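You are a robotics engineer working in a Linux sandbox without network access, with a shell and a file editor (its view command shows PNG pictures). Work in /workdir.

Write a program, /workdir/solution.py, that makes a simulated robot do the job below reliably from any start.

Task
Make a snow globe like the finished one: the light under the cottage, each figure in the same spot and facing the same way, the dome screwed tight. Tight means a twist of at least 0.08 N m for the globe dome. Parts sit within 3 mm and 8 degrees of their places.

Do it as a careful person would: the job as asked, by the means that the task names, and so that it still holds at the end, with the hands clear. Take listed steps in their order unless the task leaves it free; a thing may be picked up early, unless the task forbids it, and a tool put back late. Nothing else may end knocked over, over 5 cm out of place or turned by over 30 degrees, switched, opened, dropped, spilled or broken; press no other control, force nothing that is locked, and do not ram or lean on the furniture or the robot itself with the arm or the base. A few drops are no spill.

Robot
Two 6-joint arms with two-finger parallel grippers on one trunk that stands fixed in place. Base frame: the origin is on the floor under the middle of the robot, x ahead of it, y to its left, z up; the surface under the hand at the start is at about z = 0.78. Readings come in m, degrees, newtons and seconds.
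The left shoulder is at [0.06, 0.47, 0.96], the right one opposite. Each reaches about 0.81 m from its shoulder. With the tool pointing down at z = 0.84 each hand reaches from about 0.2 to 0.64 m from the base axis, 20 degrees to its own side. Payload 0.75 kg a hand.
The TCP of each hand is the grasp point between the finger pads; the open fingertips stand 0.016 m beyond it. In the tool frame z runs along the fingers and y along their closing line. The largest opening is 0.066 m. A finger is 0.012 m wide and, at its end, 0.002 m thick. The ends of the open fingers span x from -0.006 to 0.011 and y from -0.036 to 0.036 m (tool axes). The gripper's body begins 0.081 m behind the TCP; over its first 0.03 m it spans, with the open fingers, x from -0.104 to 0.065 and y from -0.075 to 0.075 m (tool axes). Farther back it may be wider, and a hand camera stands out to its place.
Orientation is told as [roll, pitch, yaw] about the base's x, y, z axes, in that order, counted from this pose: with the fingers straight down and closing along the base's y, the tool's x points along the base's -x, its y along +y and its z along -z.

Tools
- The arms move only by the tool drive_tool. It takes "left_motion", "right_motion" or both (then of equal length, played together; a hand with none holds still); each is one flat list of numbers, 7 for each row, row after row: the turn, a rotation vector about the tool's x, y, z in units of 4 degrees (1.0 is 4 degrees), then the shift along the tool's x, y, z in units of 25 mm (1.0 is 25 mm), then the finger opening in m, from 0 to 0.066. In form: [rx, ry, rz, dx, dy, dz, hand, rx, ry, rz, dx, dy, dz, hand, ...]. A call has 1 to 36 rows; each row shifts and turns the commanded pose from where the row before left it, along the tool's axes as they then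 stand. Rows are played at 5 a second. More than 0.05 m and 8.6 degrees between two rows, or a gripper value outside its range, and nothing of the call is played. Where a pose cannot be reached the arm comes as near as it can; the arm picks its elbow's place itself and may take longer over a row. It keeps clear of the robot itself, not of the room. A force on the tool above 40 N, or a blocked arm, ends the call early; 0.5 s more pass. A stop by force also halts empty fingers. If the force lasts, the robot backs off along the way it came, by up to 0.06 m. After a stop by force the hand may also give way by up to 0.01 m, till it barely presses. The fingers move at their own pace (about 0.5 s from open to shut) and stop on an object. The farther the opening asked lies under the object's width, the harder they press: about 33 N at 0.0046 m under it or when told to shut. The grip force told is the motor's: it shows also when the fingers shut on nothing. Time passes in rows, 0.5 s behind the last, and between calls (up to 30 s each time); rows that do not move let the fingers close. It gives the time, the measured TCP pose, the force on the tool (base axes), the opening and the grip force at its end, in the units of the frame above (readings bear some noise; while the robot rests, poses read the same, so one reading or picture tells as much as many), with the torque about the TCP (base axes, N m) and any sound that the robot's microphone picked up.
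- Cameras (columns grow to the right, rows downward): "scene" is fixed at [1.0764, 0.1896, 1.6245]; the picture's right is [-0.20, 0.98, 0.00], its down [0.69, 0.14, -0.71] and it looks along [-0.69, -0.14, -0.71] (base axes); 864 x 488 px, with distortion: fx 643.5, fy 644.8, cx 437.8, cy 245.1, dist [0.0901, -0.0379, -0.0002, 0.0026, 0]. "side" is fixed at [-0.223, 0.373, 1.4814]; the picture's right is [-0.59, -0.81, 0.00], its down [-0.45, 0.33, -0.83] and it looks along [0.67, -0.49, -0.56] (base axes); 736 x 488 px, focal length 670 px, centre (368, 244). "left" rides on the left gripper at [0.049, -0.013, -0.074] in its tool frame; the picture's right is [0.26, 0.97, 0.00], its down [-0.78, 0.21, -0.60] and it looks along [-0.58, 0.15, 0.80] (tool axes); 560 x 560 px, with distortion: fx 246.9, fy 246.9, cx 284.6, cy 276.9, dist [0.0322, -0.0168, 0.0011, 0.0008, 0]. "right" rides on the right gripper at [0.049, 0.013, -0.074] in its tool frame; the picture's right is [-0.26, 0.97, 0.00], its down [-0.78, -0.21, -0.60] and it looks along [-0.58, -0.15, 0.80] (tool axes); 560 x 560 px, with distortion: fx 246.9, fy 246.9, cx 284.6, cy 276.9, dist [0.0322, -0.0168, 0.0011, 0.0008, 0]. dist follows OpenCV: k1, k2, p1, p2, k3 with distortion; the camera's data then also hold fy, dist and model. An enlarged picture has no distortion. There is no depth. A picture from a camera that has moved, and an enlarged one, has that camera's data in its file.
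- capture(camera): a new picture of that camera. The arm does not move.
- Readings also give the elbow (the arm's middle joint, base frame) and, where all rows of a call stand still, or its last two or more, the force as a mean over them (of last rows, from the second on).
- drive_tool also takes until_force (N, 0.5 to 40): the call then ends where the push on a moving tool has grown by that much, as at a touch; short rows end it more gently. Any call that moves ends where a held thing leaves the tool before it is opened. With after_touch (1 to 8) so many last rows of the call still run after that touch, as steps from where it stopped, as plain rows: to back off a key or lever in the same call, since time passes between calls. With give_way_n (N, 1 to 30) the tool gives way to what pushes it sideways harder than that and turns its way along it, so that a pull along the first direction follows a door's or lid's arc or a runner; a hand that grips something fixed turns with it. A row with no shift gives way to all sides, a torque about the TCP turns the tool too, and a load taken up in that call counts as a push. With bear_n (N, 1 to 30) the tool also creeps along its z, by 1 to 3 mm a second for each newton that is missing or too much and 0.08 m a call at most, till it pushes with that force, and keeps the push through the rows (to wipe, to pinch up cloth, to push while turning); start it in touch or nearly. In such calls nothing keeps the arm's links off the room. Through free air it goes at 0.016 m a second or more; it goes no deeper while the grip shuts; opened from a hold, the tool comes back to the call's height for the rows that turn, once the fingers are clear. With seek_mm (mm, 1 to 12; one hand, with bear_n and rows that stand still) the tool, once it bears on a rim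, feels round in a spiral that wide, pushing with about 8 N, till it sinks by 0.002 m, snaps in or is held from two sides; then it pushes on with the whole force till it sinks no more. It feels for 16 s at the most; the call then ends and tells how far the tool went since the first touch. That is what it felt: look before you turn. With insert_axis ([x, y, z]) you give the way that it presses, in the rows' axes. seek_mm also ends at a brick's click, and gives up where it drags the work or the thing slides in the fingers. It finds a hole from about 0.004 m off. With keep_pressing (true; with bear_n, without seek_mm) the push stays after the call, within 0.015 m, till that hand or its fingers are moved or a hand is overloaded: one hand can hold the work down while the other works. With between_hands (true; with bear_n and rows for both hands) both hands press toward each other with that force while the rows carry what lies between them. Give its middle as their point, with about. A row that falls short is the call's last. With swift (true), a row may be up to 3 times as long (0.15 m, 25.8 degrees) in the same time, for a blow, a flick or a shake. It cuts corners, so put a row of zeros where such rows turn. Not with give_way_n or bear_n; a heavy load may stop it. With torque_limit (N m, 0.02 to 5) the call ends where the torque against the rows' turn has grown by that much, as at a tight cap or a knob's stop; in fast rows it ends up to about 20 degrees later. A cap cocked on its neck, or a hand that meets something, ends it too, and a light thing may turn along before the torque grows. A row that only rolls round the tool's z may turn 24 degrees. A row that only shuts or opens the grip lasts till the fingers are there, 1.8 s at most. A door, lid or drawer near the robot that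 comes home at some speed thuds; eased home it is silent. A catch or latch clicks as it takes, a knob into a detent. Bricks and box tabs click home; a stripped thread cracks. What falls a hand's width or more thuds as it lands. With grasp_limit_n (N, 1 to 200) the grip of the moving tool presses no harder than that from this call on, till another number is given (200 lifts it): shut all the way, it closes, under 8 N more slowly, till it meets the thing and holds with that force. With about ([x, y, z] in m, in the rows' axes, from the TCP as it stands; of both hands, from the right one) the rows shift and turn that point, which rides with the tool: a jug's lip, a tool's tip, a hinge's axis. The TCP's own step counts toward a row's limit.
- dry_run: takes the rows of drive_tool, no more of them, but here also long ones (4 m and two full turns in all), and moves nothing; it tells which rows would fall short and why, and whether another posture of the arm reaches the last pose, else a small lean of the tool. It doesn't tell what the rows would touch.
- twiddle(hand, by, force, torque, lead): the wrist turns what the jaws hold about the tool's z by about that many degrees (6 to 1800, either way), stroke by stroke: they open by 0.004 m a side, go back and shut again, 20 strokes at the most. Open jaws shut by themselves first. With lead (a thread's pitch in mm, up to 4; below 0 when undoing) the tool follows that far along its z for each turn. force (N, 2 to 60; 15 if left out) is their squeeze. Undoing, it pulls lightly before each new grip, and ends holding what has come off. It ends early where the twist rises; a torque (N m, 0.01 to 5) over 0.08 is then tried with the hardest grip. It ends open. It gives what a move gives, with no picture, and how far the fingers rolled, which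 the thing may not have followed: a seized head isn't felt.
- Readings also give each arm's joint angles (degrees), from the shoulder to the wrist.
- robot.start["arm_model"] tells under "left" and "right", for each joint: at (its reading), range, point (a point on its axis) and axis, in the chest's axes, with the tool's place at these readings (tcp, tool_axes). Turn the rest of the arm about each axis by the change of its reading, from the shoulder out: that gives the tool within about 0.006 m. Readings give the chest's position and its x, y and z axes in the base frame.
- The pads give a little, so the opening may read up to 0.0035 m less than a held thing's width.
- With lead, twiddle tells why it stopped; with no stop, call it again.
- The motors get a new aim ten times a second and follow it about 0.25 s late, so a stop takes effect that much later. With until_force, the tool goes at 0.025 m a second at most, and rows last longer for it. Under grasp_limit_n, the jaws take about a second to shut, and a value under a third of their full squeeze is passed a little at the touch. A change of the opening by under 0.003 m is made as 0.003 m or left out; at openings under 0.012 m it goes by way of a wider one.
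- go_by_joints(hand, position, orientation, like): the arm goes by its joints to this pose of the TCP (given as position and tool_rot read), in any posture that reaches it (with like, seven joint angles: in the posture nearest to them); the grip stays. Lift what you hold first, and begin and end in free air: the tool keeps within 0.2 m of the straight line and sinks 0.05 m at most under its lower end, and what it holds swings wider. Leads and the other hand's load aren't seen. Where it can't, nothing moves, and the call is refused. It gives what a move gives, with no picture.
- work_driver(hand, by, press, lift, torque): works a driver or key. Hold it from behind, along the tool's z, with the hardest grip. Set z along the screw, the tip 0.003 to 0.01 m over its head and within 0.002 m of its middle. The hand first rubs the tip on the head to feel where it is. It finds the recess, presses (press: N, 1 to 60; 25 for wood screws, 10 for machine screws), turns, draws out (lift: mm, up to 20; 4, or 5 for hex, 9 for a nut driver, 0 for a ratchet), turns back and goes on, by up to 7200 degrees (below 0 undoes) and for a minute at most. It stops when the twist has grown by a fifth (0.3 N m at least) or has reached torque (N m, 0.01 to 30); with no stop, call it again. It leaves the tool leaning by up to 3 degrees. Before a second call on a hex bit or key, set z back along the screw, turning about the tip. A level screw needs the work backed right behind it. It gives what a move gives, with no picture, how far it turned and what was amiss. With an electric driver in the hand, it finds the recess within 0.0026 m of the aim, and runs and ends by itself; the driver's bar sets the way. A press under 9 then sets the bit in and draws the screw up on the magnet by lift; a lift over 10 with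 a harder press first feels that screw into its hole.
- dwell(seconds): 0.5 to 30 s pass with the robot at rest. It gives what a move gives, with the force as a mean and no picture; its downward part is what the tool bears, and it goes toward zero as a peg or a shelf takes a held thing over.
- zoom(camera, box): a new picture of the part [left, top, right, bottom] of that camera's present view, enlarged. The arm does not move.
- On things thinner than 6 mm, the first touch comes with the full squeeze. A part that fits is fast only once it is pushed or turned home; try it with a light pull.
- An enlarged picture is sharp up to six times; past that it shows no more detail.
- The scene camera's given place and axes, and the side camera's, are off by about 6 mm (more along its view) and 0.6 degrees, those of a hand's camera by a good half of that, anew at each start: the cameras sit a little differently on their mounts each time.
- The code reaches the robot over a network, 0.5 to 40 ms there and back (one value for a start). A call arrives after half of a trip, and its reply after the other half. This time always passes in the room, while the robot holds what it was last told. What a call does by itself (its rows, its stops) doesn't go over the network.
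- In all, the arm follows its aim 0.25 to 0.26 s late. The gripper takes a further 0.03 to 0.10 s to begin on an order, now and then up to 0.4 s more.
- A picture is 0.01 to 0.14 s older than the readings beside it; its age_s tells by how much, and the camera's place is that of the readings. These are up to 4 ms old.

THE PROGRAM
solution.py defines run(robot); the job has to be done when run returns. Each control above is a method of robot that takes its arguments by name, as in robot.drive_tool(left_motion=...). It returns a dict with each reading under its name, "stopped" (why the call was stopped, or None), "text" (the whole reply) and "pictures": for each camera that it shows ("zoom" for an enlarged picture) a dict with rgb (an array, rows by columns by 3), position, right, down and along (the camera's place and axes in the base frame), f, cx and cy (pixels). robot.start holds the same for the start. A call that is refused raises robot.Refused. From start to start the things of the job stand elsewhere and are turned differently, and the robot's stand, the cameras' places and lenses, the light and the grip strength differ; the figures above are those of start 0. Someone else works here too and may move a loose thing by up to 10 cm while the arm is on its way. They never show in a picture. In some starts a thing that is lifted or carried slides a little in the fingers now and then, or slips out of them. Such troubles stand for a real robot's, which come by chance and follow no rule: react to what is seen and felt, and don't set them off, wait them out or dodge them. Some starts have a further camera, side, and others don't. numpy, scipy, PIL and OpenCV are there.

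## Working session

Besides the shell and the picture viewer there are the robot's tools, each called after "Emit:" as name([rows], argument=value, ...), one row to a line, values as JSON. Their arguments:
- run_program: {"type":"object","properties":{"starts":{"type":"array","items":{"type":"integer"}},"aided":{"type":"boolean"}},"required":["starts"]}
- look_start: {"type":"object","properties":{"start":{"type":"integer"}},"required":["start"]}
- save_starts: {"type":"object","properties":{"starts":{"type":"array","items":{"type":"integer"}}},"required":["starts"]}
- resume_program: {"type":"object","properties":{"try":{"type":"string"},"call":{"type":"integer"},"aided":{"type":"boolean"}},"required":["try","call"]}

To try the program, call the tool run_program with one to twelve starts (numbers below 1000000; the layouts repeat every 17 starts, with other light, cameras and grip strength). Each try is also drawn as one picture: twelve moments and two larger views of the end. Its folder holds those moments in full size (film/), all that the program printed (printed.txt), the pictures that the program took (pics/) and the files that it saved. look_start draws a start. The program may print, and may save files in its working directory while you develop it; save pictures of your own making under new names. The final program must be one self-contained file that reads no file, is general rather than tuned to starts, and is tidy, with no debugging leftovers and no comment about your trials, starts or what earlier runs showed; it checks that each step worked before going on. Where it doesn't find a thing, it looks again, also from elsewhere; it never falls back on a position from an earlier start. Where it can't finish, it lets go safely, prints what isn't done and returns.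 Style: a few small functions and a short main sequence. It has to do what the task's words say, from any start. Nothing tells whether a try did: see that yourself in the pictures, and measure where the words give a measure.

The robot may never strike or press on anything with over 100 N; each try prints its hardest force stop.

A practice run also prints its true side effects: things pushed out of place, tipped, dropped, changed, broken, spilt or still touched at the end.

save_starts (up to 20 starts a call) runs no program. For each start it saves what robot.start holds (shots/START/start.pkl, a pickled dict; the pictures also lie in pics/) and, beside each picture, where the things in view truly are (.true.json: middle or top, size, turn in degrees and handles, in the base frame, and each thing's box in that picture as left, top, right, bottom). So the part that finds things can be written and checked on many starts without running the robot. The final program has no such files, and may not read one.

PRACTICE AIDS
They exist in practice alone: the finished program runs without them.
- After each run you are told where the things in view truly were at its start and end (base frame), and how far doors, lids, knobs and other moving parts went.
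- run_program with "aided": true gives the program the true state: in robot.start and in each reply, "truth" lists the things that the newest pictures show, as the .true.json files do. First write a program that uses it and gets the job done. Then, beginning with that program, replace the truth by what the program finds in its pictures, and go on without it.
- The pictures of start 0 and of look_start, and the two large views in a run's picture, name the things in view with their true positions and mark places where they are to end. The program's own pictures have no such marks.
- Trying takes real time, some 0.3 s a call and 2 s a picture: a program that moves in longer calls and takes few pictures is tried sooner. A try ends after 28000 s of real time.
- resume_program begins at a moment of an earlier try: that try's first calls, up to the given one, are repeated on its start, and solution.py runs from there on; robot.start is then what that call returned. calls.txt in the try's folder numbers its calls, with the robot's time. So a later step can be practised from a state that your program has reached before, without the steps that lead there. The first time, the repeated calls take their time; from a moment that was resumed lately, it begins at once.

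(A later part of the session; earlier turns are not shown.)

```bash
cd /workdir; ls; wc -l src/*.py; cat src/a_geom.py src/b_view.py
```

```text
dev
pics
runs
shots
solution.py
src
start0
  188 src/a_geom.py
  184 src/b_view.py
   32 src/c_kin.py
  142 src/d_arm.py
  159 src/e_plan.py
  180 src/f_bench.py
  220 src/g_skills.py
   47 src/h_main.py
 1152 total
import collections
import itertools
import operator

import cv2
import numpy as np
from scipy.spatial import ConvexHull
from scipy.spatial.transform import Rotation

MM, TABLE = 0.001, 0.78
X, Y, Z = np.eye(3)
inv = np.linalg.inv
norm = np.linalg.norm
first = operator.itemgetter(0)


# ---------------------------------------------------------------- poses (4 x 4 matrices)

def pose(p=(0, 0, 0), R=np.eye(3)):
    T = np.eye(4)
    T[:3, :3], T[:3, 3] = R, p
    return T


def turn(axis, degrees):
    return pose(R=cv2.Rodrigues(np.radians(degrees) * np.asarray(axis, float))[0])


def raised(T, height):
    return pose(height * Z) @ T


def rotvec(T):
    return Rotation.from_matrix(T[:3, :3]).as_rotvec()


def place(T, points):
    return points @ T[:3, :3].T + T[:3, 3]


def unit(v):
    return v / (norm(v, axis=-1, keepdims=True) + 1e-12)


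def nudged(T, step):
    """T shifted by step[:3] and turned about its own origin by step[3:], in outer axes."""
    return pose(T[:3, 3] + step[:3], cv2.Rodrigues(np.array(step[3:], float))[0] @ T[:3, :3])


def step_to(A, B):
    return np.r_[B[:3, 3] - A[:3, 3], rotvec(B @ inv(A))]


def angle(a, b):
    return np.degrees(np.arccos(np.clip(unit(a) @ unit(b), -1, 1)))


def heading(v):
    return np.degrees(np.arctan2(v[1], v[0]))


# ---------------------------------------------------------------- shapes

class Shape:
    """A body made of convex pieces (colour, corners in mm), with points along its edges."""

    def __init__(self, *pieces, spacing=0.8):
        self.pieces, self.planes, rows = pieces, [], []
        for k, (_, corners) in enumerate(pieces):
            hull = ConvexHull(np.array(corners, float) * MM)
            faces = hull.equations
            self.planes.append(faces[np.unique(faces.round(5), axis=0, return_index=True)[1]])
            for i, c in itertools.product(range(len(faces)), range(3)):
                j = hull.neighbors[i, c]
                if j > i and faces[i, :3] @ faces[j, :3] < 0.99999:
                    a, b = hull.points[np.delete(hull.simplices[i], c)]
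                    n = max(1, round(norm(b - a) / (spacing * MM)))
                    rows += [[*(a + (b - a) * (s + 0.5) / n), *unit(b - a), *faces[i, :3], *faces[j, :3], k]
                             for s in range(n)]
        rows = np.array(rows)
        colours = np.array([colour for colour, _ in pieces])[rows[:, 12].astype(int)]
        seam = np.zeros(len(rows), bool)
        for (colour, _), planes in zip(pieces, self.planes):
            for one, other in (rows[:, 6:9], rows[:, 9:12]), (rows[:, 9:12], rows[:, 6:9]):
                seam |= (colours == colour) & (depth(planes, rows[:, :3] + (0.4 * one - 0.1 * other) * MM) < 0)
        self.points, self.along, self.left, self.right = np.split(rows[~seam, :12], 4, axis=1)
        self.colours = colours[~seam]
        self.corners = np.vstack([corners for _, corners in pieces]) * MM
        self.middle = (self.corners.min(0) + self.corners.max(0)) / 2
        self.radius = norm(self.corners - self.middle, axis=1).max()

    def hides(self, eye, points):
        """Which of the points (own frame) cannot be seen from the eye."""
        hidden = np.zeros(len(points), bool)
        for planes in self.planes:
            start = planes[:, :3] @ eye[:, None] + planes[:, 3:] + 0.03 * MM
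            rate = planes[:, :3] @ (points - eye).T
            at = -start / np.where(abs(rate) < 1e-12, 1e-12, rate)
            hidden |= np.where(rate < 0, at, 0).max(0) < np.where(rate >= 0, at, 1).min(0).clip(max=1)
        return hidden

    def outline(self, T, eye, others=()):
        """The visible edges at pose T: points, outward and lengthwise directions, colours, and which are creases."""
        own_eye = place(inv(T), eye)
        ray = self.points - own_eye
        a, b = (ray * self.left).sum(1), (ray * self.right).sum(1)
        crease = (a < 0) & (b < 0) & ((self.left * self.right).sum(1) < 0.75)
        keep = np.flatnonzero((a * b < 0) | crease)
        keep = keep[~self.hides(own_eye, self.points[keep])]
        for shape, U in others:
            keep = keep[~shape.hides(place(inv(U), eye), place(inv(U) @ T, self.points[keep]))]
        out = unit(np.cross(self.along[keep], ray[keep]))
        out *= np.sign((out * (self.left + self.right)[keep]).sum(1) + 1e-9)[:, None]
        return (place(T, self.points[keep]), out @ T[:3, :3].T, self.along[keep] @ T[:3, :3].T,
                self.colours[keep], crease[keep])


def depth(planes, points):
    """Roughly how far the points lie outside a convex piece (below 0: inside)."""
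    return (points @ planes[:, :3].T + planes[:, 3]).max(-1)


def lathe(*rings, at=(0, 0), sides=36):
    a = np.linspace(0, 2 * np.pi, sides, endpoint=False)
    return np.vstack([np.c_[at[0] + r * np.cos(a), at[1] + r * np.sin(a), z + 0 * a] for r, z in rings])


def hoop(inner, outer, height, sides=48):
    corners = lathe((inner, 0), (inner, height), (outer, 0), (outer, height), sides=sides).reshape(4, sides, 3)
    return [corners[:, [k - 1, k]].reshape(-1, 3) for k in range(sides)]


def box(xs, ys, zs):
    return np.array(list(itertools.product(xs, ys, zs)))


def slab(half, *xz):
    return np.array([(x, y, z) for x, z in xz for y in (-half, half)])


def fir(*tiers):
    return Shape(("tan", lathe((3.2, 0), (4, 0.8), (4, 9.5))), ("tan", lathe((8, 9.5), (8, 19.5))),
                 *[("green", lathe((r, z), (r, z + 3), (top_r, top_z))) for r, z, top_r, top_z in tiers])


FINGER = np.array([[16, 0, 9.3, 0, 1.85], [-25, -14.5, 17.7, 3.9, 19.3], [-75, -22, 34, 3, 32]])  # z, x span, y span


def fingers(gap, stages=2):
    """The two fingers in the tool's frame; with one stage, only their well-known outer ends."""
    cuts = [[box((a, b), side * (gap / MM / 2 + np.array([c, d])), [z]) for z, a, b, c, d in FINGER] for side in (-1, 1)]
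    return Shape(*[("black", np.vstack(cut[k:k + 2])) for cut in cuts for k in range(stages)], spacing=stages ** 4)


DEER_SIDE = [
    [(-11.4, 13.3), (-8.4, 13.3), (-7.7, 24.3), (-10.5, 24.3)], [(-6.4, 13.3), (-3.6, 13.3), (-4.1, 24.3), (-6.7, 24.3)],
    [(1.2, 13.3), (4.1, 13.3), (4.3, 24.3), (1.6, 24.3)], [(6.5, 13.3), (9.3, 13.3), (8.3, 24.3), (5.5, 24.3)],
    [(-10.5, 24.1), (8.3, 24.3), (9.5, 28.8), (8.8, 31.1), (4.6, 33.2), (-7.7, 32.8), (-10.7, 30.3), (-11.3, 27.8)],
    [(4.6, 33.2), (7.3, 39.6), (10.3, 40), (10.7, 35.6), (8.8, 31.1)],
    [(10.3, 40), (14.7, 38.8), (15.5, 36.9), (14.2, 35.1), (10.7, 35.6)],
    [(3.8, 46.5), (4.9, 47.1), (8.7, 40.8), (7.3, 39.6)], [(11.1, 46.6), (12.3, 46.1), (10.3, 40), (8.7, 40.8)],
    [(-14, 32.7), (-13, 33.9), (-9.4, 31.8), (-11, 29.8)]]
SHAPES = {
    "light": Shape(("white", lathe((7.2, 0), (8, 0.8), (8, 16))), ("yellow", lathe((4, 16), (4, 21), (2, 24)))),
    "cottage": Shape(("red", box((-18, 18), (-14, 14), (0, 26))),
                     ("white", np.vstack([box((-19, 19), (-16, 16), (26, 26.4)), box((-19, 19), [0], [41])]))),
    "tall fir": fir((12.9, 19.5, 7.05, 38.17), (10.57, 38.17, 4.56, 56.83), (7.69, 56.83, 0.7, 75.5)),
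    "small fir": fir((10.91, 19.5, 5.95, 30.83), (8.93, 30.83, 3.87, 42.17), (6.55, 42.17, 0.6, 53.5)),
    "lantern": Shape(("black", lathe((3.2, 0), (4, 0.8), (4, 9.5))), ("black", lathe((7, 9.5), (7, 17.5), (3, 20.5))),
                     ("black", lathe((3, 20.5), (3, 48.5))), ("yellow", lathe((6, 48.5), (6, 57.5))),
                     ("black", lathe((7, 57.5), (7, 59.5), (1, 65.5)))),
    "deer": Shape(("brown", box((-7, 7), (-4, 4), (0, 9.5))), ("brown", box((-13, 13), (-4, 4), (9.5, 13.4))),
                  *[("brown", slab(4, *corners)) for corners in DEER_SIDE]),
    "board": Shape(("wood", box((-85, 85), (-62.5, 62.5), (0, 16))), spacing=3),
    "dome": Shape(*[("gold", arc) for arc in hoop(55.6, 60, 11.2)],
                  ("gold", lathe((13.1, 123.4), (13.1, 137.3), (7, 141))), spacing=2),
    "plinth": Shape(("red", lathe((66, 0), (66, 5), sides=72)), ("red", lathe((63, 5), (63, 10), (61, 25), sides=72)),
                    ("white", lathe((54.05, 35.9), (54.05, 36), sides=72)),
                    *[("hole", lathe((4.25, 36), (4.25, 36.02), at=at, sides=24)) for at in ((-36, 8), (36, 8), (22, -30))],
                    ("hole", box((-21.25, -6.75), (-32.25, -23.75), (36, 36.02))),
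                    ("white", box((-18.4, 18.4), (7.6, 36.4), (36, 36.02))), spacing=1.5),
}
SEATS = {  # where each part's foot belongs in the plinth's frame, as in the finished globe
    "light": (0, 22, 25), "cottage": (0, 22, 32), "tall fir": (-36, 8, 26.5), "small fir": (36, 8, 26.5),
    "deer": (-14, -28, 26.5), "lantern": (22, -30, 26.5), "dome": (0, 0, 25)}
RIMS = {"light": 7, "cottage": 4, "dome": 11}      # how deep each goes into the plinth (mm); pegs go 9.5 mm deep
SHAPES["sample"] = Shape(*SHAPES["plinth"].pieces[:2], ("gold", lathe((60, 25), (60, 36.2), sides=48)),
                         ("white", lathe((54, 36.2), (54, 36.3))), ("gold", SHAPES["dome"].pieces[-1][1] + 25 * Z), spacing=2)


# ---------------------------------------------------------------- pictures and pose fitting

TINTS = {  # ln(red / green), ln(blue / green), how far each may be off, and the range of brightness
    "white": (0, 0, 0.08, 0.1, 110, 999), "black": (0.04, -0.03, 0.18, 0.2, 1, 110), "hole": (0, 0, 9, 9, 1, 170),
    "red": (0.95, -0.03, 0.55, 0.2, 25, 999), "green": (-0.42, -0.33, 0.27, 0.26, 9, 999),
    "yellow": (0.12, -0.72, 0.16, 0.33, 80, 999), "gold": (0.15, -0.6, 0.16, 0.35, 45, 999),
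    "tan": (0.13, -0.26, 0.12, 0.15, 45, 999),
    "brown": (0.3, -0.32, 0.26, 0.33, 9, 175), "wood": (0.2, -0.34, 0.12, 0.2, 55, 999)}


class View:
    """One picture with its camera, whose pose is `frame`."""

    def __init__(self, picture):
        self.rgb = cv2.GaussianBlur(np.asarray(picture["rgb"], np.float32), (0, 0), 0.7)
        self.frame = pose(picture["position"], np.c_[picture["right"], picture["down"], picture["along"]])
        self.f = np.array([picture["f"], picture.get("fy", picture["f"])])
        self.centre = np.array([picture["cx"], picture["cy"]])
        self.k1, self.k2 = picture.get("dist", (0, 0))[:2]
        self.size = np.array(self.rgb.shape[1::-1])
        self.tints = {}

    @property
    def eye(self):
        return self.frame[:3, 3]

    def pixels(self, points):
        x, y, z = np.tensordot(self.frame[:3, :3], points - self.eye, (0, -1))
        z = z.clip(0.005)
        r = ((x * x + y * y) / (z * z)).clip(max=3)
        scale = (1 + self.k1 * r + self.k2 * r * r) / z
        return np.stack([self.centre[0] + self.f[0] * scale * x, self.centre[1] + self.f[1] * scale * y], -1)

    def pixel_size(self, point):
        return max((point - self.eye) @ self.frame[:3, 2], 0.02) / self.f[0]

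    def shows(self, points, margin=2):
        uv = self.pixels(points)
        return ((uv > margin) & (uv < self.size - 1 - margin)).all(-1)

    def sample(self, image, points, border=cv2.BORDER_CONSTANT):
        """The image's values at a two-dimensional array of points in space."""
        uv = self.pixels(points).astype(np.float32) - 0.5
        return cv2.remap(image, uv[..., 0], uv[..., 1], cv2.INTER_LINEAR, borderMode=border)

    def tint(self, colour):
        """For each pixel: how well it suits the colour (0 to 1), and its own colour on a scale where 1 is a clear step."""
        if colour not in self.tints:
            u, v, du, dv, dark, bright = TINTS[colour]
            r, g, b = np.log(self.rgb + 8).transpose(2, 0, 1)
            light = self.rgb.max(2) + 1
            miss = ((r - g - u) / du) ** 2 + ((b - g - v) / dv) ** 2
            suits = 1 / (1 + miss ** 3 + (dark / light) ** 8 + (light / bright) ** 8)
            self.tints[colour] = np.dstack([suits, np.sqrt(self.rgb) / 3])
        return self.tints[colour]


def enlarged(robot, camera, view, points, margin):
    """A new picture of the part of the camera's view that holds the points, with a margin (m) round them."""
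    uv = view.pixels(points).clip(0, view.size)
    span = np.ptp(uv, axis=0) + 2 * margin / view.pixel_size(points.mean(0))
    half = view.size * np.clip((span / view.size).max(), 1 / 6, 1) / 2
    centre = ((uv.min(0) + uv.max(0)) / 2).clip(half, view.size - half)
    return robot.zoom(camera=camera, box=np.r_[centre - half, centre + half].round().tolist())["pictures"]["zoom"]


def pasted(pictures, size, scale):
    """One view, enlarged by scale, made of several pictures of the same camera."""
    whole = {key: value * scale if key in ("f", "cx", "cy") else value for key, value in pictures[0].items()}
    canvas = np.zeros((round(size[1] * scale), round(size[0] * scale), 3), np.uint8)
    for part in pictures:
        s = whole["f"] / part["f"]
        shift = [whole[c] - s * part[c] + (s - 1) / 2 for c in ("cx", "cy")]
        cv2.warpAffine(part["rgb"], np.c_[s * np.eye(2), shift], canvas.shape[1::-1], canvas, borderMode=cv2.BORDER_TRANSPARENT)
    return View({**whole, "rgb": canvas})


def grid(reach, step, a=X, b=Y):
    s = np.arange(-round(reach / step), round(reach / step) + 1) * step
    return (s[:, None, None] * a + s[:, None] * b).reshape(-1, 3)


def match(view, shape, poses, shifts, grain, others=()):
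    """Of all the poses, each shifted in all the ways, the one whose outline best parts its colours from the rest."""
    best = 0.0, poses[0]
    for T in poses:
        points, out, _, colours, crease = shape.outline(T, view.eye, others)
        score, total = np.zeros(len(shifts)), 0
        for colour in set(colours[~crease]):
            k = np.flatnonzero((colours == colour) & ~crease)
            weight, k = min(len(k), 40) ** 0.5, k[::len(k) // 40 + 1]
            inner, outer = (view.sample(view.tint(colour), points[k] + s * out[k] + shifts[:, None]) for s in (-grain, grain))
            contrast = np.sqrt((inner - outer) ** 2 @ np.ones(4, np.float32)).clip(max=1)
            score += weight * np.log(0.02 + (inner[..., 0] * (0.2 + 0.8 * contrast)).mean(1))
            total += weight
        if total and np.exp(score.max() / total) > best[0]:
            best = np.exp(score.max() / total), pose(shifts[score.argmax()]) @ T
    return best


def edge_candidates(view, outline, reach):
    """For each outline point, offsets (m) of the picture's edges across it, and how well each suits."""
    points, out, along, colours, crease = outline
    pixel = view.pixel_size(points.mean(0))
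    n = int(np.clip(reach / pixel, 4, 80)) + 3
    offsets = np.arange(-n, n + 1) * pixel
    across = points[:, None] + out[:, None] * offsets[:, None]
    rgb = np.mean([view.sample(view.rgb, across + s * pixel * along[:, None], cv2.BORDER_REPLICATE) for s in (-1.5, 0, 1.5)], 0)
    slope = norm(rgb[:, 2:] - rgb[:, :-2], axis=2) / np.sqrt(rgb[:, 1:-1].mean(2) + 20)
    before, mid, after = slope[:, 1:-3], slope[:, 2:-2], slope[:, 3:-1]
    shift = 0.5 * (before - after) / np.minimum(before - 2 * mid + after, -1e-6)
    sharp = (mid - 0.5 * (slope[:, :-4] + slope[:, 4:])).clip(0) * ((mid > before) & (mid >= after))
    tint = np.zeros(across.shape[:2])
    for colour in set(colours):
        tint[colours == colour] = view.sample(view.tint(colour), across[colours == colour])[..., 0]
    inner, outer = tint[:, :-6], tint[:, 6:]
    suits = np.where(crease[:, None], np.maximum(inner, outer), inner * (1 - 0.3 * outer))
    return offsets[3:-3] + pixel * shift.clip(-0.5, 0.5), sharp ** 2 / (sharp ** 2 + 0.3 ** 2) * (0.1 + 0.9 * suits), pixel


def refine(view, shape, T, spread, reach=2 * MM, others=()):
    """Fit the shape's pose to the picture's edges. `spread` is how far T may be off (mm x 3, degrees x 3).
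    Gives the pose and the share of its outline that was found."""
    start, share = T, 0.0
    prior = np.diag((np.array(spread) * np.r_[MM, MM, MM, np.radians([1, 1, 1])]) ** -2.0)
    for width in reach * np.array([1, 0.6, 0.3, 0.12, 0.05]):
        outline = shape.outline(T, view.eye, others)
        outline = [a[view.shows(outline[0])] for a in outline]
        points, out, crease = outline[0], outline[1], outline[4]
        if (~crease).sum() < 12:
            return start, 0.0
        offsets, weight, pixel = edge_candidates(view, outline, 2 * width)
        J = np.c_[out, np.cross(points - T[:3, 3], out)]
        step, drift = np.zeros(6), step_to(start, T)
        for sigma in np.maximum(width * np.linspace(0.7, 0.35, 6), 0.8 * pixel):
            w = weight * np.exp(-0.5 * ((offsets - (J @ step)[:, None]) / sigma) ** 2)
            w /= (w.sum(1, keepdims=True) + 0.15) * (sigma + 0.1 * MM) ** 2 * len(points) / 100
            step = np.linalg.solve(J.T @ (J * w.sum(1)[:, None]) + prior, J.T @ (w * offsets).sum(1) - prior @ drift)
        T = nudged(T, step)
        near = abs(offsets - (J @ step)[:, None]) < pixel + 0.15 * MM
        share = (weight * near).max(1)[~crease].mean()
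    return T, share


# ---------------------------------------------------------------- finding things

Kind = collections.namedtuple("Kind", "colour grain yaws lying")
KINDS = {  # telling colour, search step, yaws to try, and how else it may lie (turns about its x and y)
    "sample": Kind("gold", 2.5 * MM, [0], []),
    "plinth": Kind("white", 2.5 * MM, range(0, 360, 6), []),
    "dome": Kind("gold", 2.5 * MM, [0], []),
    "board": Kind("wood", 3 * MM, range(0, 180, 6), []),
    "cottage": Kind("red", 1.5 * MM, range(0, 180, 10), [(137.4, 0), (85.6, 0), (0, 87.8)]),
    "tall fir": Kind("green", 1.5 * MM, [0], [(0, 97.1)]),
    "small fir": Kind("green", 1.5 * MM, [0], [(0, 99.9)]),
    "lantern": Kind("yellow", 1.2 * MM, [0], [(0, 90)]),
    "deer": Kind("brown", 1.2 * MM, range(0, 360, 10), [(90, 0), (-90, 0)]),
    "light": Kind("yellow", 1.2 * MM, [0], [(0, 90)])}


def resting(name, xy, level, lying=(0, 0), yaw=0):
    """The pose of a thing that rests at this level with its middle over xy."""
    T = turn(Z, yaw) @ turn(X, lying[0]) @ turn(Y, lying[1])
    corners = place(T, SHAPES[name].corners)
    return pose([*(xy - place(T, SHAPES[name].middle)[:2]), level - corners[:, 2].min()]) @ T


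def facing(view, T):
    """The cottage's pose, turned round if the long wall in view shows that the window is on its other side."""
    for U in (T, T @ turn(Z, 180)):
        window = place(U, np.array([7, -14, 14]) * MM + grid(4 * MM, MM, X, Z))
        if unit(window[0] - view.eye) @ U[:3, 1] > 0.22:
            yellow, red = (view.sample(view.tint(colour), window[None])[..., 0].mean() for colour in ("yellow", "red"))
            if yellow > 0.25 or red > 0.6:
                return U if yellow > 0.25 else U @ turn(Z, 180)
    return T


def spun(name, T, degrees):
    """The thing's pose turned about the upright through its middle."""
    middle = place(T, SHAPES[name].middle)
    return pose(middle) @ turn(Z, degrees) @ pose(-middle) @ T
```

```bash
cd /workdir; cat src/c_kin.py src/d_arm.py src/e_plan.py
```

```text
# ---------------------------------------------------------------- arm kinematics

UPPER, FOREARM, HAND, WIDEST = 0.3059, 0.3, 0.2, 0.066
DOWN = np.diag([-1.0, 1, -1, 1])
ALONG_HAND = pose(R=[[0, 0, 1], [0, 1, 0], [-1, 0, 0]])


def forward(shoulder, q):
    """The tool's pose for the angles (degrees) of waist, upper arm, elbow, forearm roll, wrist and hand roll."""
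    return (pose(shoulder) @ turn(Z, q[0]) @ turn(Y, q[1]) @ pose(X * UPPER) @ turn(Y, q[2]) @ pose(X * FOREARM)
            @ turn(X, q[3]) @ turn(Y, q[4]) @ turn(X, q[5]) @ pose(X * HAND) @ ALONG_HAND)


def inverse(shoulder, T):
    """The joint angles for one or many tool poses, and the wrist's distance from the shoulder."""
    wrist = T[..., :3, 3] - HAND * T[..., :3, 2] - shoulder
    span = norm(wrist, axis=-1)
    waist = np.arctan2(wrist[..., 1], wrist[..., 0])
    elbow = np.arccos(((span ** 2 - UPPER ** 2 - FOREARM ** 2) / (2 * UPPER * FOREARM)).clip(-1, 1))
    upper = -np.arcsin(wrist[..., 2] / span) - np.arctan2(FOREARM * np.sin(elbow), UPPER + FOREARM * np.cos(elbow))
    fore = Rotation.from_euler("ZY", np.stack([waist, upper + elbow], -1)).as_matrix()
    W = np.swapaxes(fore, -1, -2) @ T[..., :3, :3] @ ALONG_HAND[:3, :3].T
    q = [waist, upper, elbow, np.arctan2(W[..., 1, 0], -W[..., 2, 0]), np.arccos(W[..., 0, 0].clip(-1, 1)),
         np.arctan2(W[..., 0, 1], W[..., 0, 2])]
    return np.degrees(np.stack(q, -1)), span


def tool_pose(position, yaw, lean=0.0):
    """Fingers down, turned by yaw and leaning forward (away from the camera's side) by lean."""
    return pose(position) @ turn(Z, yaw) @ turn(Y, -lean) @ DOWN


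# ---------------------------------------------------------------- one arm

class Trouble(Exception):
    """A step did not work out."""


LAG = np.array([[-0.12, -1.6, -0.7, -0.25, -0.4, -0.2],     # command minus reading of a joint that turns down
                [0.12, 0.6, 0.45, 0.2, 0.25, 0.2]])          # and of one that turns up, in degrees


class Arm:
    """Steers one arm by its joints, making up for their friction and for the errors of their readings."""

    def __init__(self, robot, side):
        self.robot, self.side = robot, side
        chest = pose(robot.start["chest position"], np.transpose(robot.start["chest axes"]))
        self.base = place(chest, np.array(robot.start["arm_model"][side]["point"][1]))
        self.shoulder = self.base.copy()                        # where it is in the scene camera's reckoning
        self.offsets = np.zeros(6)                              # true minus read joint angles
        self.doubt = np.diag([1.0, 0.7, 0.7, 2.5, 2.0, 1.5]) ** 2
        self.camera_shift = np.zeros(3)                         # true minus given place, in tool axes
        self.way = np.zeros(6, int)
        self.trim = np.zeros(3)                                 # how far beyond a pose it has to aim
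        self.opening = WIDEST
        self.load, self.held = None, None                       # the part in the fingers and its pose in the tool's frame
        self.ready = False
        self.note(robot.start)
        self.aim = self.read.copy()
        self.lens = View(robot.start["pictures"][side])
        self.mount = inv(self.tool) @ self.lens.frame

    def note(self, reply):
        R = Rotation.from_euler("xyz", reply[self.side + "_tool_rot"], degrees=True).as_matrix()
        self.read = inverse(self.base, pose(reply[self.side + "_position"], R) @ DOWN)[0]
        self.gap = reply[self.side + "_grip_width"]
        self.reply = reply

    @property
    def joints(self):
        return self.read + self.offsets

    @property
    def tool(self):
        return forward(self.shoulder, self.joints)

    def screens(self):
        """What the hand hides from its camera."""
        return [(fingers(self.gap), self.tool)] + ([(SHAPES[self.load], self.tool @ self.held)] if self.load else [])

    def play(self, aims, pace=1.0, **options):
        """Lead the command through these joint angles; a stop by the robot raises Trouble."""
        rows = []
        for aim in aims:
            line = [forward(self.shoulder, q) for q in np.linspace(self.aim, aim, 9)]
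            steps = np.array([step_to(a, b) for a, b in zip(line, line[1:])])
            count = 8 * max(norm(steps[:, :3], axis=1).max() / 0.04, norm(steps[:, 3:], axis=1).max() / 0.14) / pace
            line = [forward(self.shoulder, q) for q in np.linspace(self.aim, aim, int(count) + 2)]
            for step in (inv(a) @ b for a, b in zip(line, line[1:])):
                rows.append([*np.degrees(rotvec(step)) / 4, *step[:3, 3] / 0.025, self.opening])
            self.aim = np.array(aim)
        for k in range(0, len(rows), 36):
            motion = {self.side + "_motion": np.ravel(rows[k:k + 36]).tolist()}
            self.note(self.robot.drive_tool(**motion, **options))
            if self.reply["stopped"]:
                self.aim = self.read.copy()
                raise Trouble(f"the {self.side} arm was stopped: {self.reply['stopped']}")

    def follow(self, path, pace=1.0):
        """Go through true joint angles, taking up each joint's friction before it turns."""
        aims, here = [], self.read
        for there in np.array(path) - self.offsets:
            self.way = np.where(abs(there - here) > 0.03, there > here, self.way).astype(int)
            lag = LAG[self.way, range(6)]
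            if abs(here + lag - (aims or [self.aim])[-1]).max() > 0.2:
                aims.append(here + lag)
            aims.append(there + lag)
            here = there
        self.play(aims + aims[-1:], pace)

    def glide(self, *stops, pace=0.4):
        """Go through these poses in straight lines."""
        path, start = [], self.tool
        for T in stops:
            T = pose(self.trim) @ T
            step = step_to(start, T)
            shares = np.linspace(0, 1, int(norm(step[:3]) / 0.02) + 2)[1:]
            path += [inverse(self.shoulder, nudged(start, s * step))[0] for s in shares]
            start = T
        self.follow(path, pace)

    def alight(self, T, within, tries=5, hop=6 * MM):
        """Come down to a pose in free air, again and again until the tool rests near enough to it."""
        for _ in range(tries):
            self.glide(raised(T, hop), T, pace=0.15)
            miss = (T - self.tool)[:3, 3]
            self.trim = (self.trim + 0.6 * miss).clip(-7 * MM, np.array([7, 7, 14]) * MM)
            if norm(miss * [1, 1, 0.6]) < within:
                return

    def grip(self, opening, **options):
        self.opening = float(np.clip(opening, 0, WIDEST))
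        self.play([self.aim] * 3, **options)

    def relax(self):
        """Stop pushing in any direction."""
        self.play([self.read + LAG.mean(0)])

    def look(self, points, margin):
        """A picture from the hand's camera, enlarged round the points."""
        camera = self.tool @ pose(self.camera_shift)
        self.lens.frame = camera @ self.mount
        view = View(enlarged(self.robot, self.side, self.lens, points, margin))
        view.frame = camera @ inv(forward(self.base, self.read)) @ view.frame
        return view

    def find_fingers(self):
        """Learn where the camera truly sits from how it sees the fingers."""
        shots, fits = [], []
        for opening in (0.042, 0.054, WIDEST):
            self.grip(opening)
            view = self.look(self.tool[None, :3, 3], 0.055)
            view.frame = inv(self.tool) @ view.frame
            shots.append((view, fingers(self.gap, 1)))
        spread, (right, down, along) = (4, 4, 4, 0.3, 0.3, 0.3), view.frame[:3, :3].T
        for shot, distance in itertools.product(shots, np.arange(-10, 11, 2.5) * MM):
            T = match(*shot, [pose(distance * along)], grid(12 * MM, MM, right, down), MM)[1]
            fits.append(refine(*shot, T, spread, 2 * MM))
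        best = max(fits, key=lambda fit: fit[1])[0]
        self.camera_shift -= np.median([refine(*shot, best, spread, MM)[0][:3, 3] for shot in shots], 0)

    def calibrate(self, T):
        """Learn the joints' offsets from a thing, seen at pose T, that truly stands level on the table."""
        own = inv(self.tool) @ T
        miss = lambda q: (forward(self.shoulder, q) @ own)[[0, 1, 2], [2, 2, 3]] - [0, 0, TABLE]
        H = np.array([miss(self.joints + 0.1 * e) - miss(self.joints) for e in np.eye(6)]).T / 0.1
        self.doubt += 0.1 ** 2 * np.eye(6)
        gain = self.doubt @ H.T @ inv(H @ self.doubt @ H.T + np.diag([0.005, 0.005, 0.5 * MM]) ** 2)
        self.offsets -= gain @ miss(self.joints)
        self.doubt -= gain @ H @ self.doubt
        return self.tool @ own


# ---------------------------------------------------------------- planning

LIMITS = np.array([[-170, -170, 15, -130, 12, -170], [170, -11, 150, 130, 122, 170]])
RISE, PLAY = 85 * MM, 12 * MM      # how high the hand hovers over its work, and how much wider than a part it opens
RELAY = 6.0                        # what setting a part down on the way costs
ROUND = ("light", "tall fir", "small fir", "lantern", "dome")
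GLASS = Shape(*[("glass", lathe((r, 0), (r, z), sides=18)) for r, z in ((61, 92), (52, 108), (38, 122))], spacing=99)
BODY = np.array([[x, y, -98, 19] for x in np.linspace(-88, 52, 6) for y in np.linspace(-58, 58, 5)]
                + [[0, 0, z, 42] for z in (-140, -170, -200)] + [[49, 0, -80, 20]]) * MM


class Room:
    """The things as a height map that tells how much free space there is beside any point."""

    def __init__(self, bodies):
        prisms = [place(T, np.array(corners) * MM) for shape, T in bodies for _, corners in shape.pieces]
        height = np.full((900, 450), TABLE, np.float32)
        for corners in sorted(prisms, key=lambda c: c[:, 2].max()):
            cv2.fillConvexPoly(height, cv2.convexHull(self.cells(corners)), round(corners[:, 2].max(), 3))
        self.levels = np.unique(height)
        self.gaps = np.array([np.uint8(2 * cv2.distanceTransform(np.uint8(height < level), cv2.DIST_L2, 3).clip(0, 125))
                              for level in [*self.levels, 9]])

    @staticmethod
    def cells(points):
        return np.round((points[..., :2] + [0, 0.9]) / (2 * MM)).clip(0, [449, 899]).astype(np.int32)

    def clearance(self, centres, radii, headroom):
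        """The least gap (mm) beside any ball of each set of balls."""
        cell = self.cells(centres)
        level = np.searchsorted(self.levels, centres[..., 2] - radii - headroom)
        return (self.gaps[level, cell[..., 1], cell[..., 0]] - radii / MM).min(-1)


def arm_balls(arm, tools, gap, load=np.zeros((0, 3))):
    """Balls that cover fingers, hand, forearm and load at each of the tool's poses."""
    balls = [*BODY, *np.c_[load, np.zeros(len(load))]]
    for z in (16, 13, 9, 4, -2, -9, -17, -25, -40, -55, -70):
        a, b, c, d = (np.interp(-z, -FINGER[:, 0], column) for column in FINGER[:, 1:].T)
        r = (d - c) / 2
        balls += [np.array([x, side * (gap / MM / 2 + c + r), min(z, 16 - r), r]) * MM
                  for x in np.linspace(a + r, b - r, 3) for side in (-1, 1)]
    balls = np.array(balls)
    waist, upper = np.radians(inverse(arm.shoulder, tools)[0][:, :2].T)
    elbow = arm.shoulder + UPPER * np.c_[np.cos(waist) * np.cos(upper), np.sin(waist) * np.cos(upper), -np.sin(upper)]
    wrist = tools[:, :3, 3] - HAND * tools[:, :3, 2]
    forearm = np.linspace(elbow, wrist, 7, axis=1)
    hand = balls[:, :3] @ tools[:, :3, :3].transpose(0, 2, 1) + tools[:, None, :3, 3]
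    return np.concatenate([hand, forearm], 1), np.r_[balls[:, 3], [35 * MM] * 7]


def strain(arm, room, tools, gap, heights=(0, 1, 0.5, 0.25, 0.1)):
    """How awkward each tool pose is, with the way straight up from it; infinite where it cannot be had."""
    cost = np.zeros(len(tools))
    for height in heights:
        k = np.flatnonzero(np.isfinite(cost))
        poses = raised(tools[k], height * RISE)
        q = inverse(arm.shoulder, poses)[0] if len(k) else np.zeros((0, 6))
        slack = np.minimum(q - LIMITS[0], LIMITS[1] - q).min(1)
        cost[k[slack <= 0]] = np.inf
        k, poses, slack = k[slack > 0], poses[slack > 0], slack[slack > 0]
        if len(k) == 0:
            break
        free = room.clearance(*arm_balls(arm, poses, gap), 0.5 * MM)
        cost[k] = np.maximum(cost[k], np.where(free > 1.5, 8 / (slack + 2) + 12 / free.clip(1), np.inf))
    return cost


def lean_cost(tools):
    """How far from its best lean each tool pose is; infinite where it lies too flat."""
    lean = np.degrees(np.arctan2(-tools[..., 2, 0], -tools[..., 2, 2]))
    return np.where((abs(tools[..., 2, 1]) < 0.25) & (abs(lean) < 72), ((lean - 10) / 28) ** 2, np.inf)


def travel(arm, room, goal):
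    """Swing the arm to the joint angles `goal`, no higher than it takes to pass over everything."""
    load = place(arm.held, SHAPES[arm.load].corners[::3]) if arm.load else np.zeros((0, 3))
    ends = [forward(arm.shoulder, q) for q in (arm.joints, goal)]
    for height in np.arange(min(T[2, 3] for T in ends), 1.2, 0.015):
        over = [inverse(arm.shoulder, raised(T, max(height - T[2, 3], 0)))[0] for T in ends]
        over = [(q + (end - q + 180) // 360 * 360).clip(*LIMITS) for q, end in zip(over, (arm.joints, goal))]
        tools = np.array([forward(arm.shoulder, q) for q in np.linspace(*over, 40)])
        if room.clearance(*arm_balls(arm, tools, max(arm.gap, arm.opening), load), 10 * MM).min() > 15:
            break
    arm.follow([*over, goal], pace=0.6 if arm.load else 1.0)


GRIPS = {  # the closing line's direction, the width across it, and the x and z at which the pads go (mm)
    "light": [(0, 16, 0, 13)], "cottage": [(90, 38, 0, 22), (0, 31, 0, 22)], "tall fir": [(0, 25.8, 0, 20)],
    "small fir": [(0, 21.8, 0, 20)], "lantern": [(0, 14, 0, 17)], "deer": [(0, 8, -1, 30), (90, 21, -1, 25)],
    "dome": [(0, 26.2, 0, 129)]}
Move = collections.namedtuple("Move", "arm grasp width start goal final")


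def grasp_pose(x, z, yaw, lean, beyond=5, across=3):
    """The tool's pose in a part's frame, with the finger tips reaching `beyond` mm past the point (x, 0, z)."""
    return tool_pose(np.array([x, 0, z]) * MM, yaw, lean) @ pose(np.array([-across, 0, beyond - 16]) * MM)


def grasps(name):
    """All the ways to hold a part: the tool's poses in its frame, the widths held, and how poor a hold each is."""
    flips = [0] if name in ROUND else [0, 180]
    rows = [(grasp_pose(x, z, yaw + flip, lean, beyond), width * MM, 2.0 * rank + 2.0 * (beyond < 5))
            for rank, (yaw, width, x, z) in enumerate(GRIPS[name])
            for flip, lean, beyond in itertools.product(flips, range(-180, 180, 10), (5, 1.5))]
    return [np.array(column) for column in zip(*rows)]


def access(arm, room, name, rests):
    """For each resting pose and each grasp: the least cost, and the turn about a round part's axis that gives it."""
    holds, widths, _ = grasps(name)
    spins = np.array([turn(Z, a) for a in (range(0, 360, 15) if name in ROUND else [0])])
    tools = np.array(rests)[:, None, None] @ (spins @ holds[:, None])
    cost = lean_cost(tools)
    for width in set(widths):
        k = np.isfinite(cost) & (widths == width)[:, None]
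        cost[k] += strain(arm, room, tools[k], width + PLAY)
    return cost.min(2), spins[cost.argmin(2)]


def relays(room, name):
    """Poses in which a part may be set down on the free table, to be taken again in another way."""
    spots = [p for p in itertools.product(np.arange(0.28, 0.49, 0.05), np.arange(-0.4, 0.31, 0.05))
             if room.clearance(np.array([[*p, TABLE]]), 0, -MM) > min(SHAPES[name].radius / MM, 60) + 15]
    ways = [(lying, yaw) for lying in [(0, 0), *KINDS[name].lying]
            for yaw in ([0] if name in ROUND and lying == (0, 0) else range(0, 360, 45))]
    return [resting(name, np.array(spot), TABLE, *way) for spot in spots for way in ways]


def easiest(arm, room, goals):
    """Of these poses for the held part, the one that the arm brings it to most easily, or None."""
    spins = [turn(Z, a) for a in (range(0, 360, 15) if arm.load in ROUND else [0])]
    goals = np.array([goal @ spin for goal in goals for spin in spins])
    tools = goals @ inv(arm.held)
    cost = strain(arm, room, tools, arm.gap + PLAY) + lean_cost(tools)
    return goals[cost.argmin()] if np.isfinite(cost.min()) else None


def plan(arms, room, name, start, seat):
    """The first move of the easiest way that takes a part to its seat, by way of the table if need be."""
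    holds, widths, poorness = grasps(name)
    rests = [start, raised(seat, 5 * MM if name == "light" else 0)]
    for direct in (True, False):
        rests += [] if direct else relays(room, name)
        costs, spins = (np.array(a) for a in zip(*[access(arm, room, name, rests) for arm in arms]))
        to_go = np.where(np.arange(len(rests)) == 1, 0, np.inf)
        for _ in range(4):
            onward = costs + poorness + to_go[:, None]
            to_go[2:] = (costs + onward.min(1, keepdims=True)).min((0, 2))[2:] + RELAY
        total = costs[:, 0] + onward.min(1)
        if total.min() < RELAY + 2:
            break
    if not np.isfinite(total.min()):
        raise Trouble(f"neither hand has a way to bring the {name} to its place")
    a, g = np.unravel_index(total.argmin(), total.shape)
    n = onward[a, :, g].argmin()
    return Move(arms[a], holds[g], widths[g], start @ spins[a, 0, g], (seat if n == 1 else rests[n]) @ spins[a, n, g], n == 1)
```

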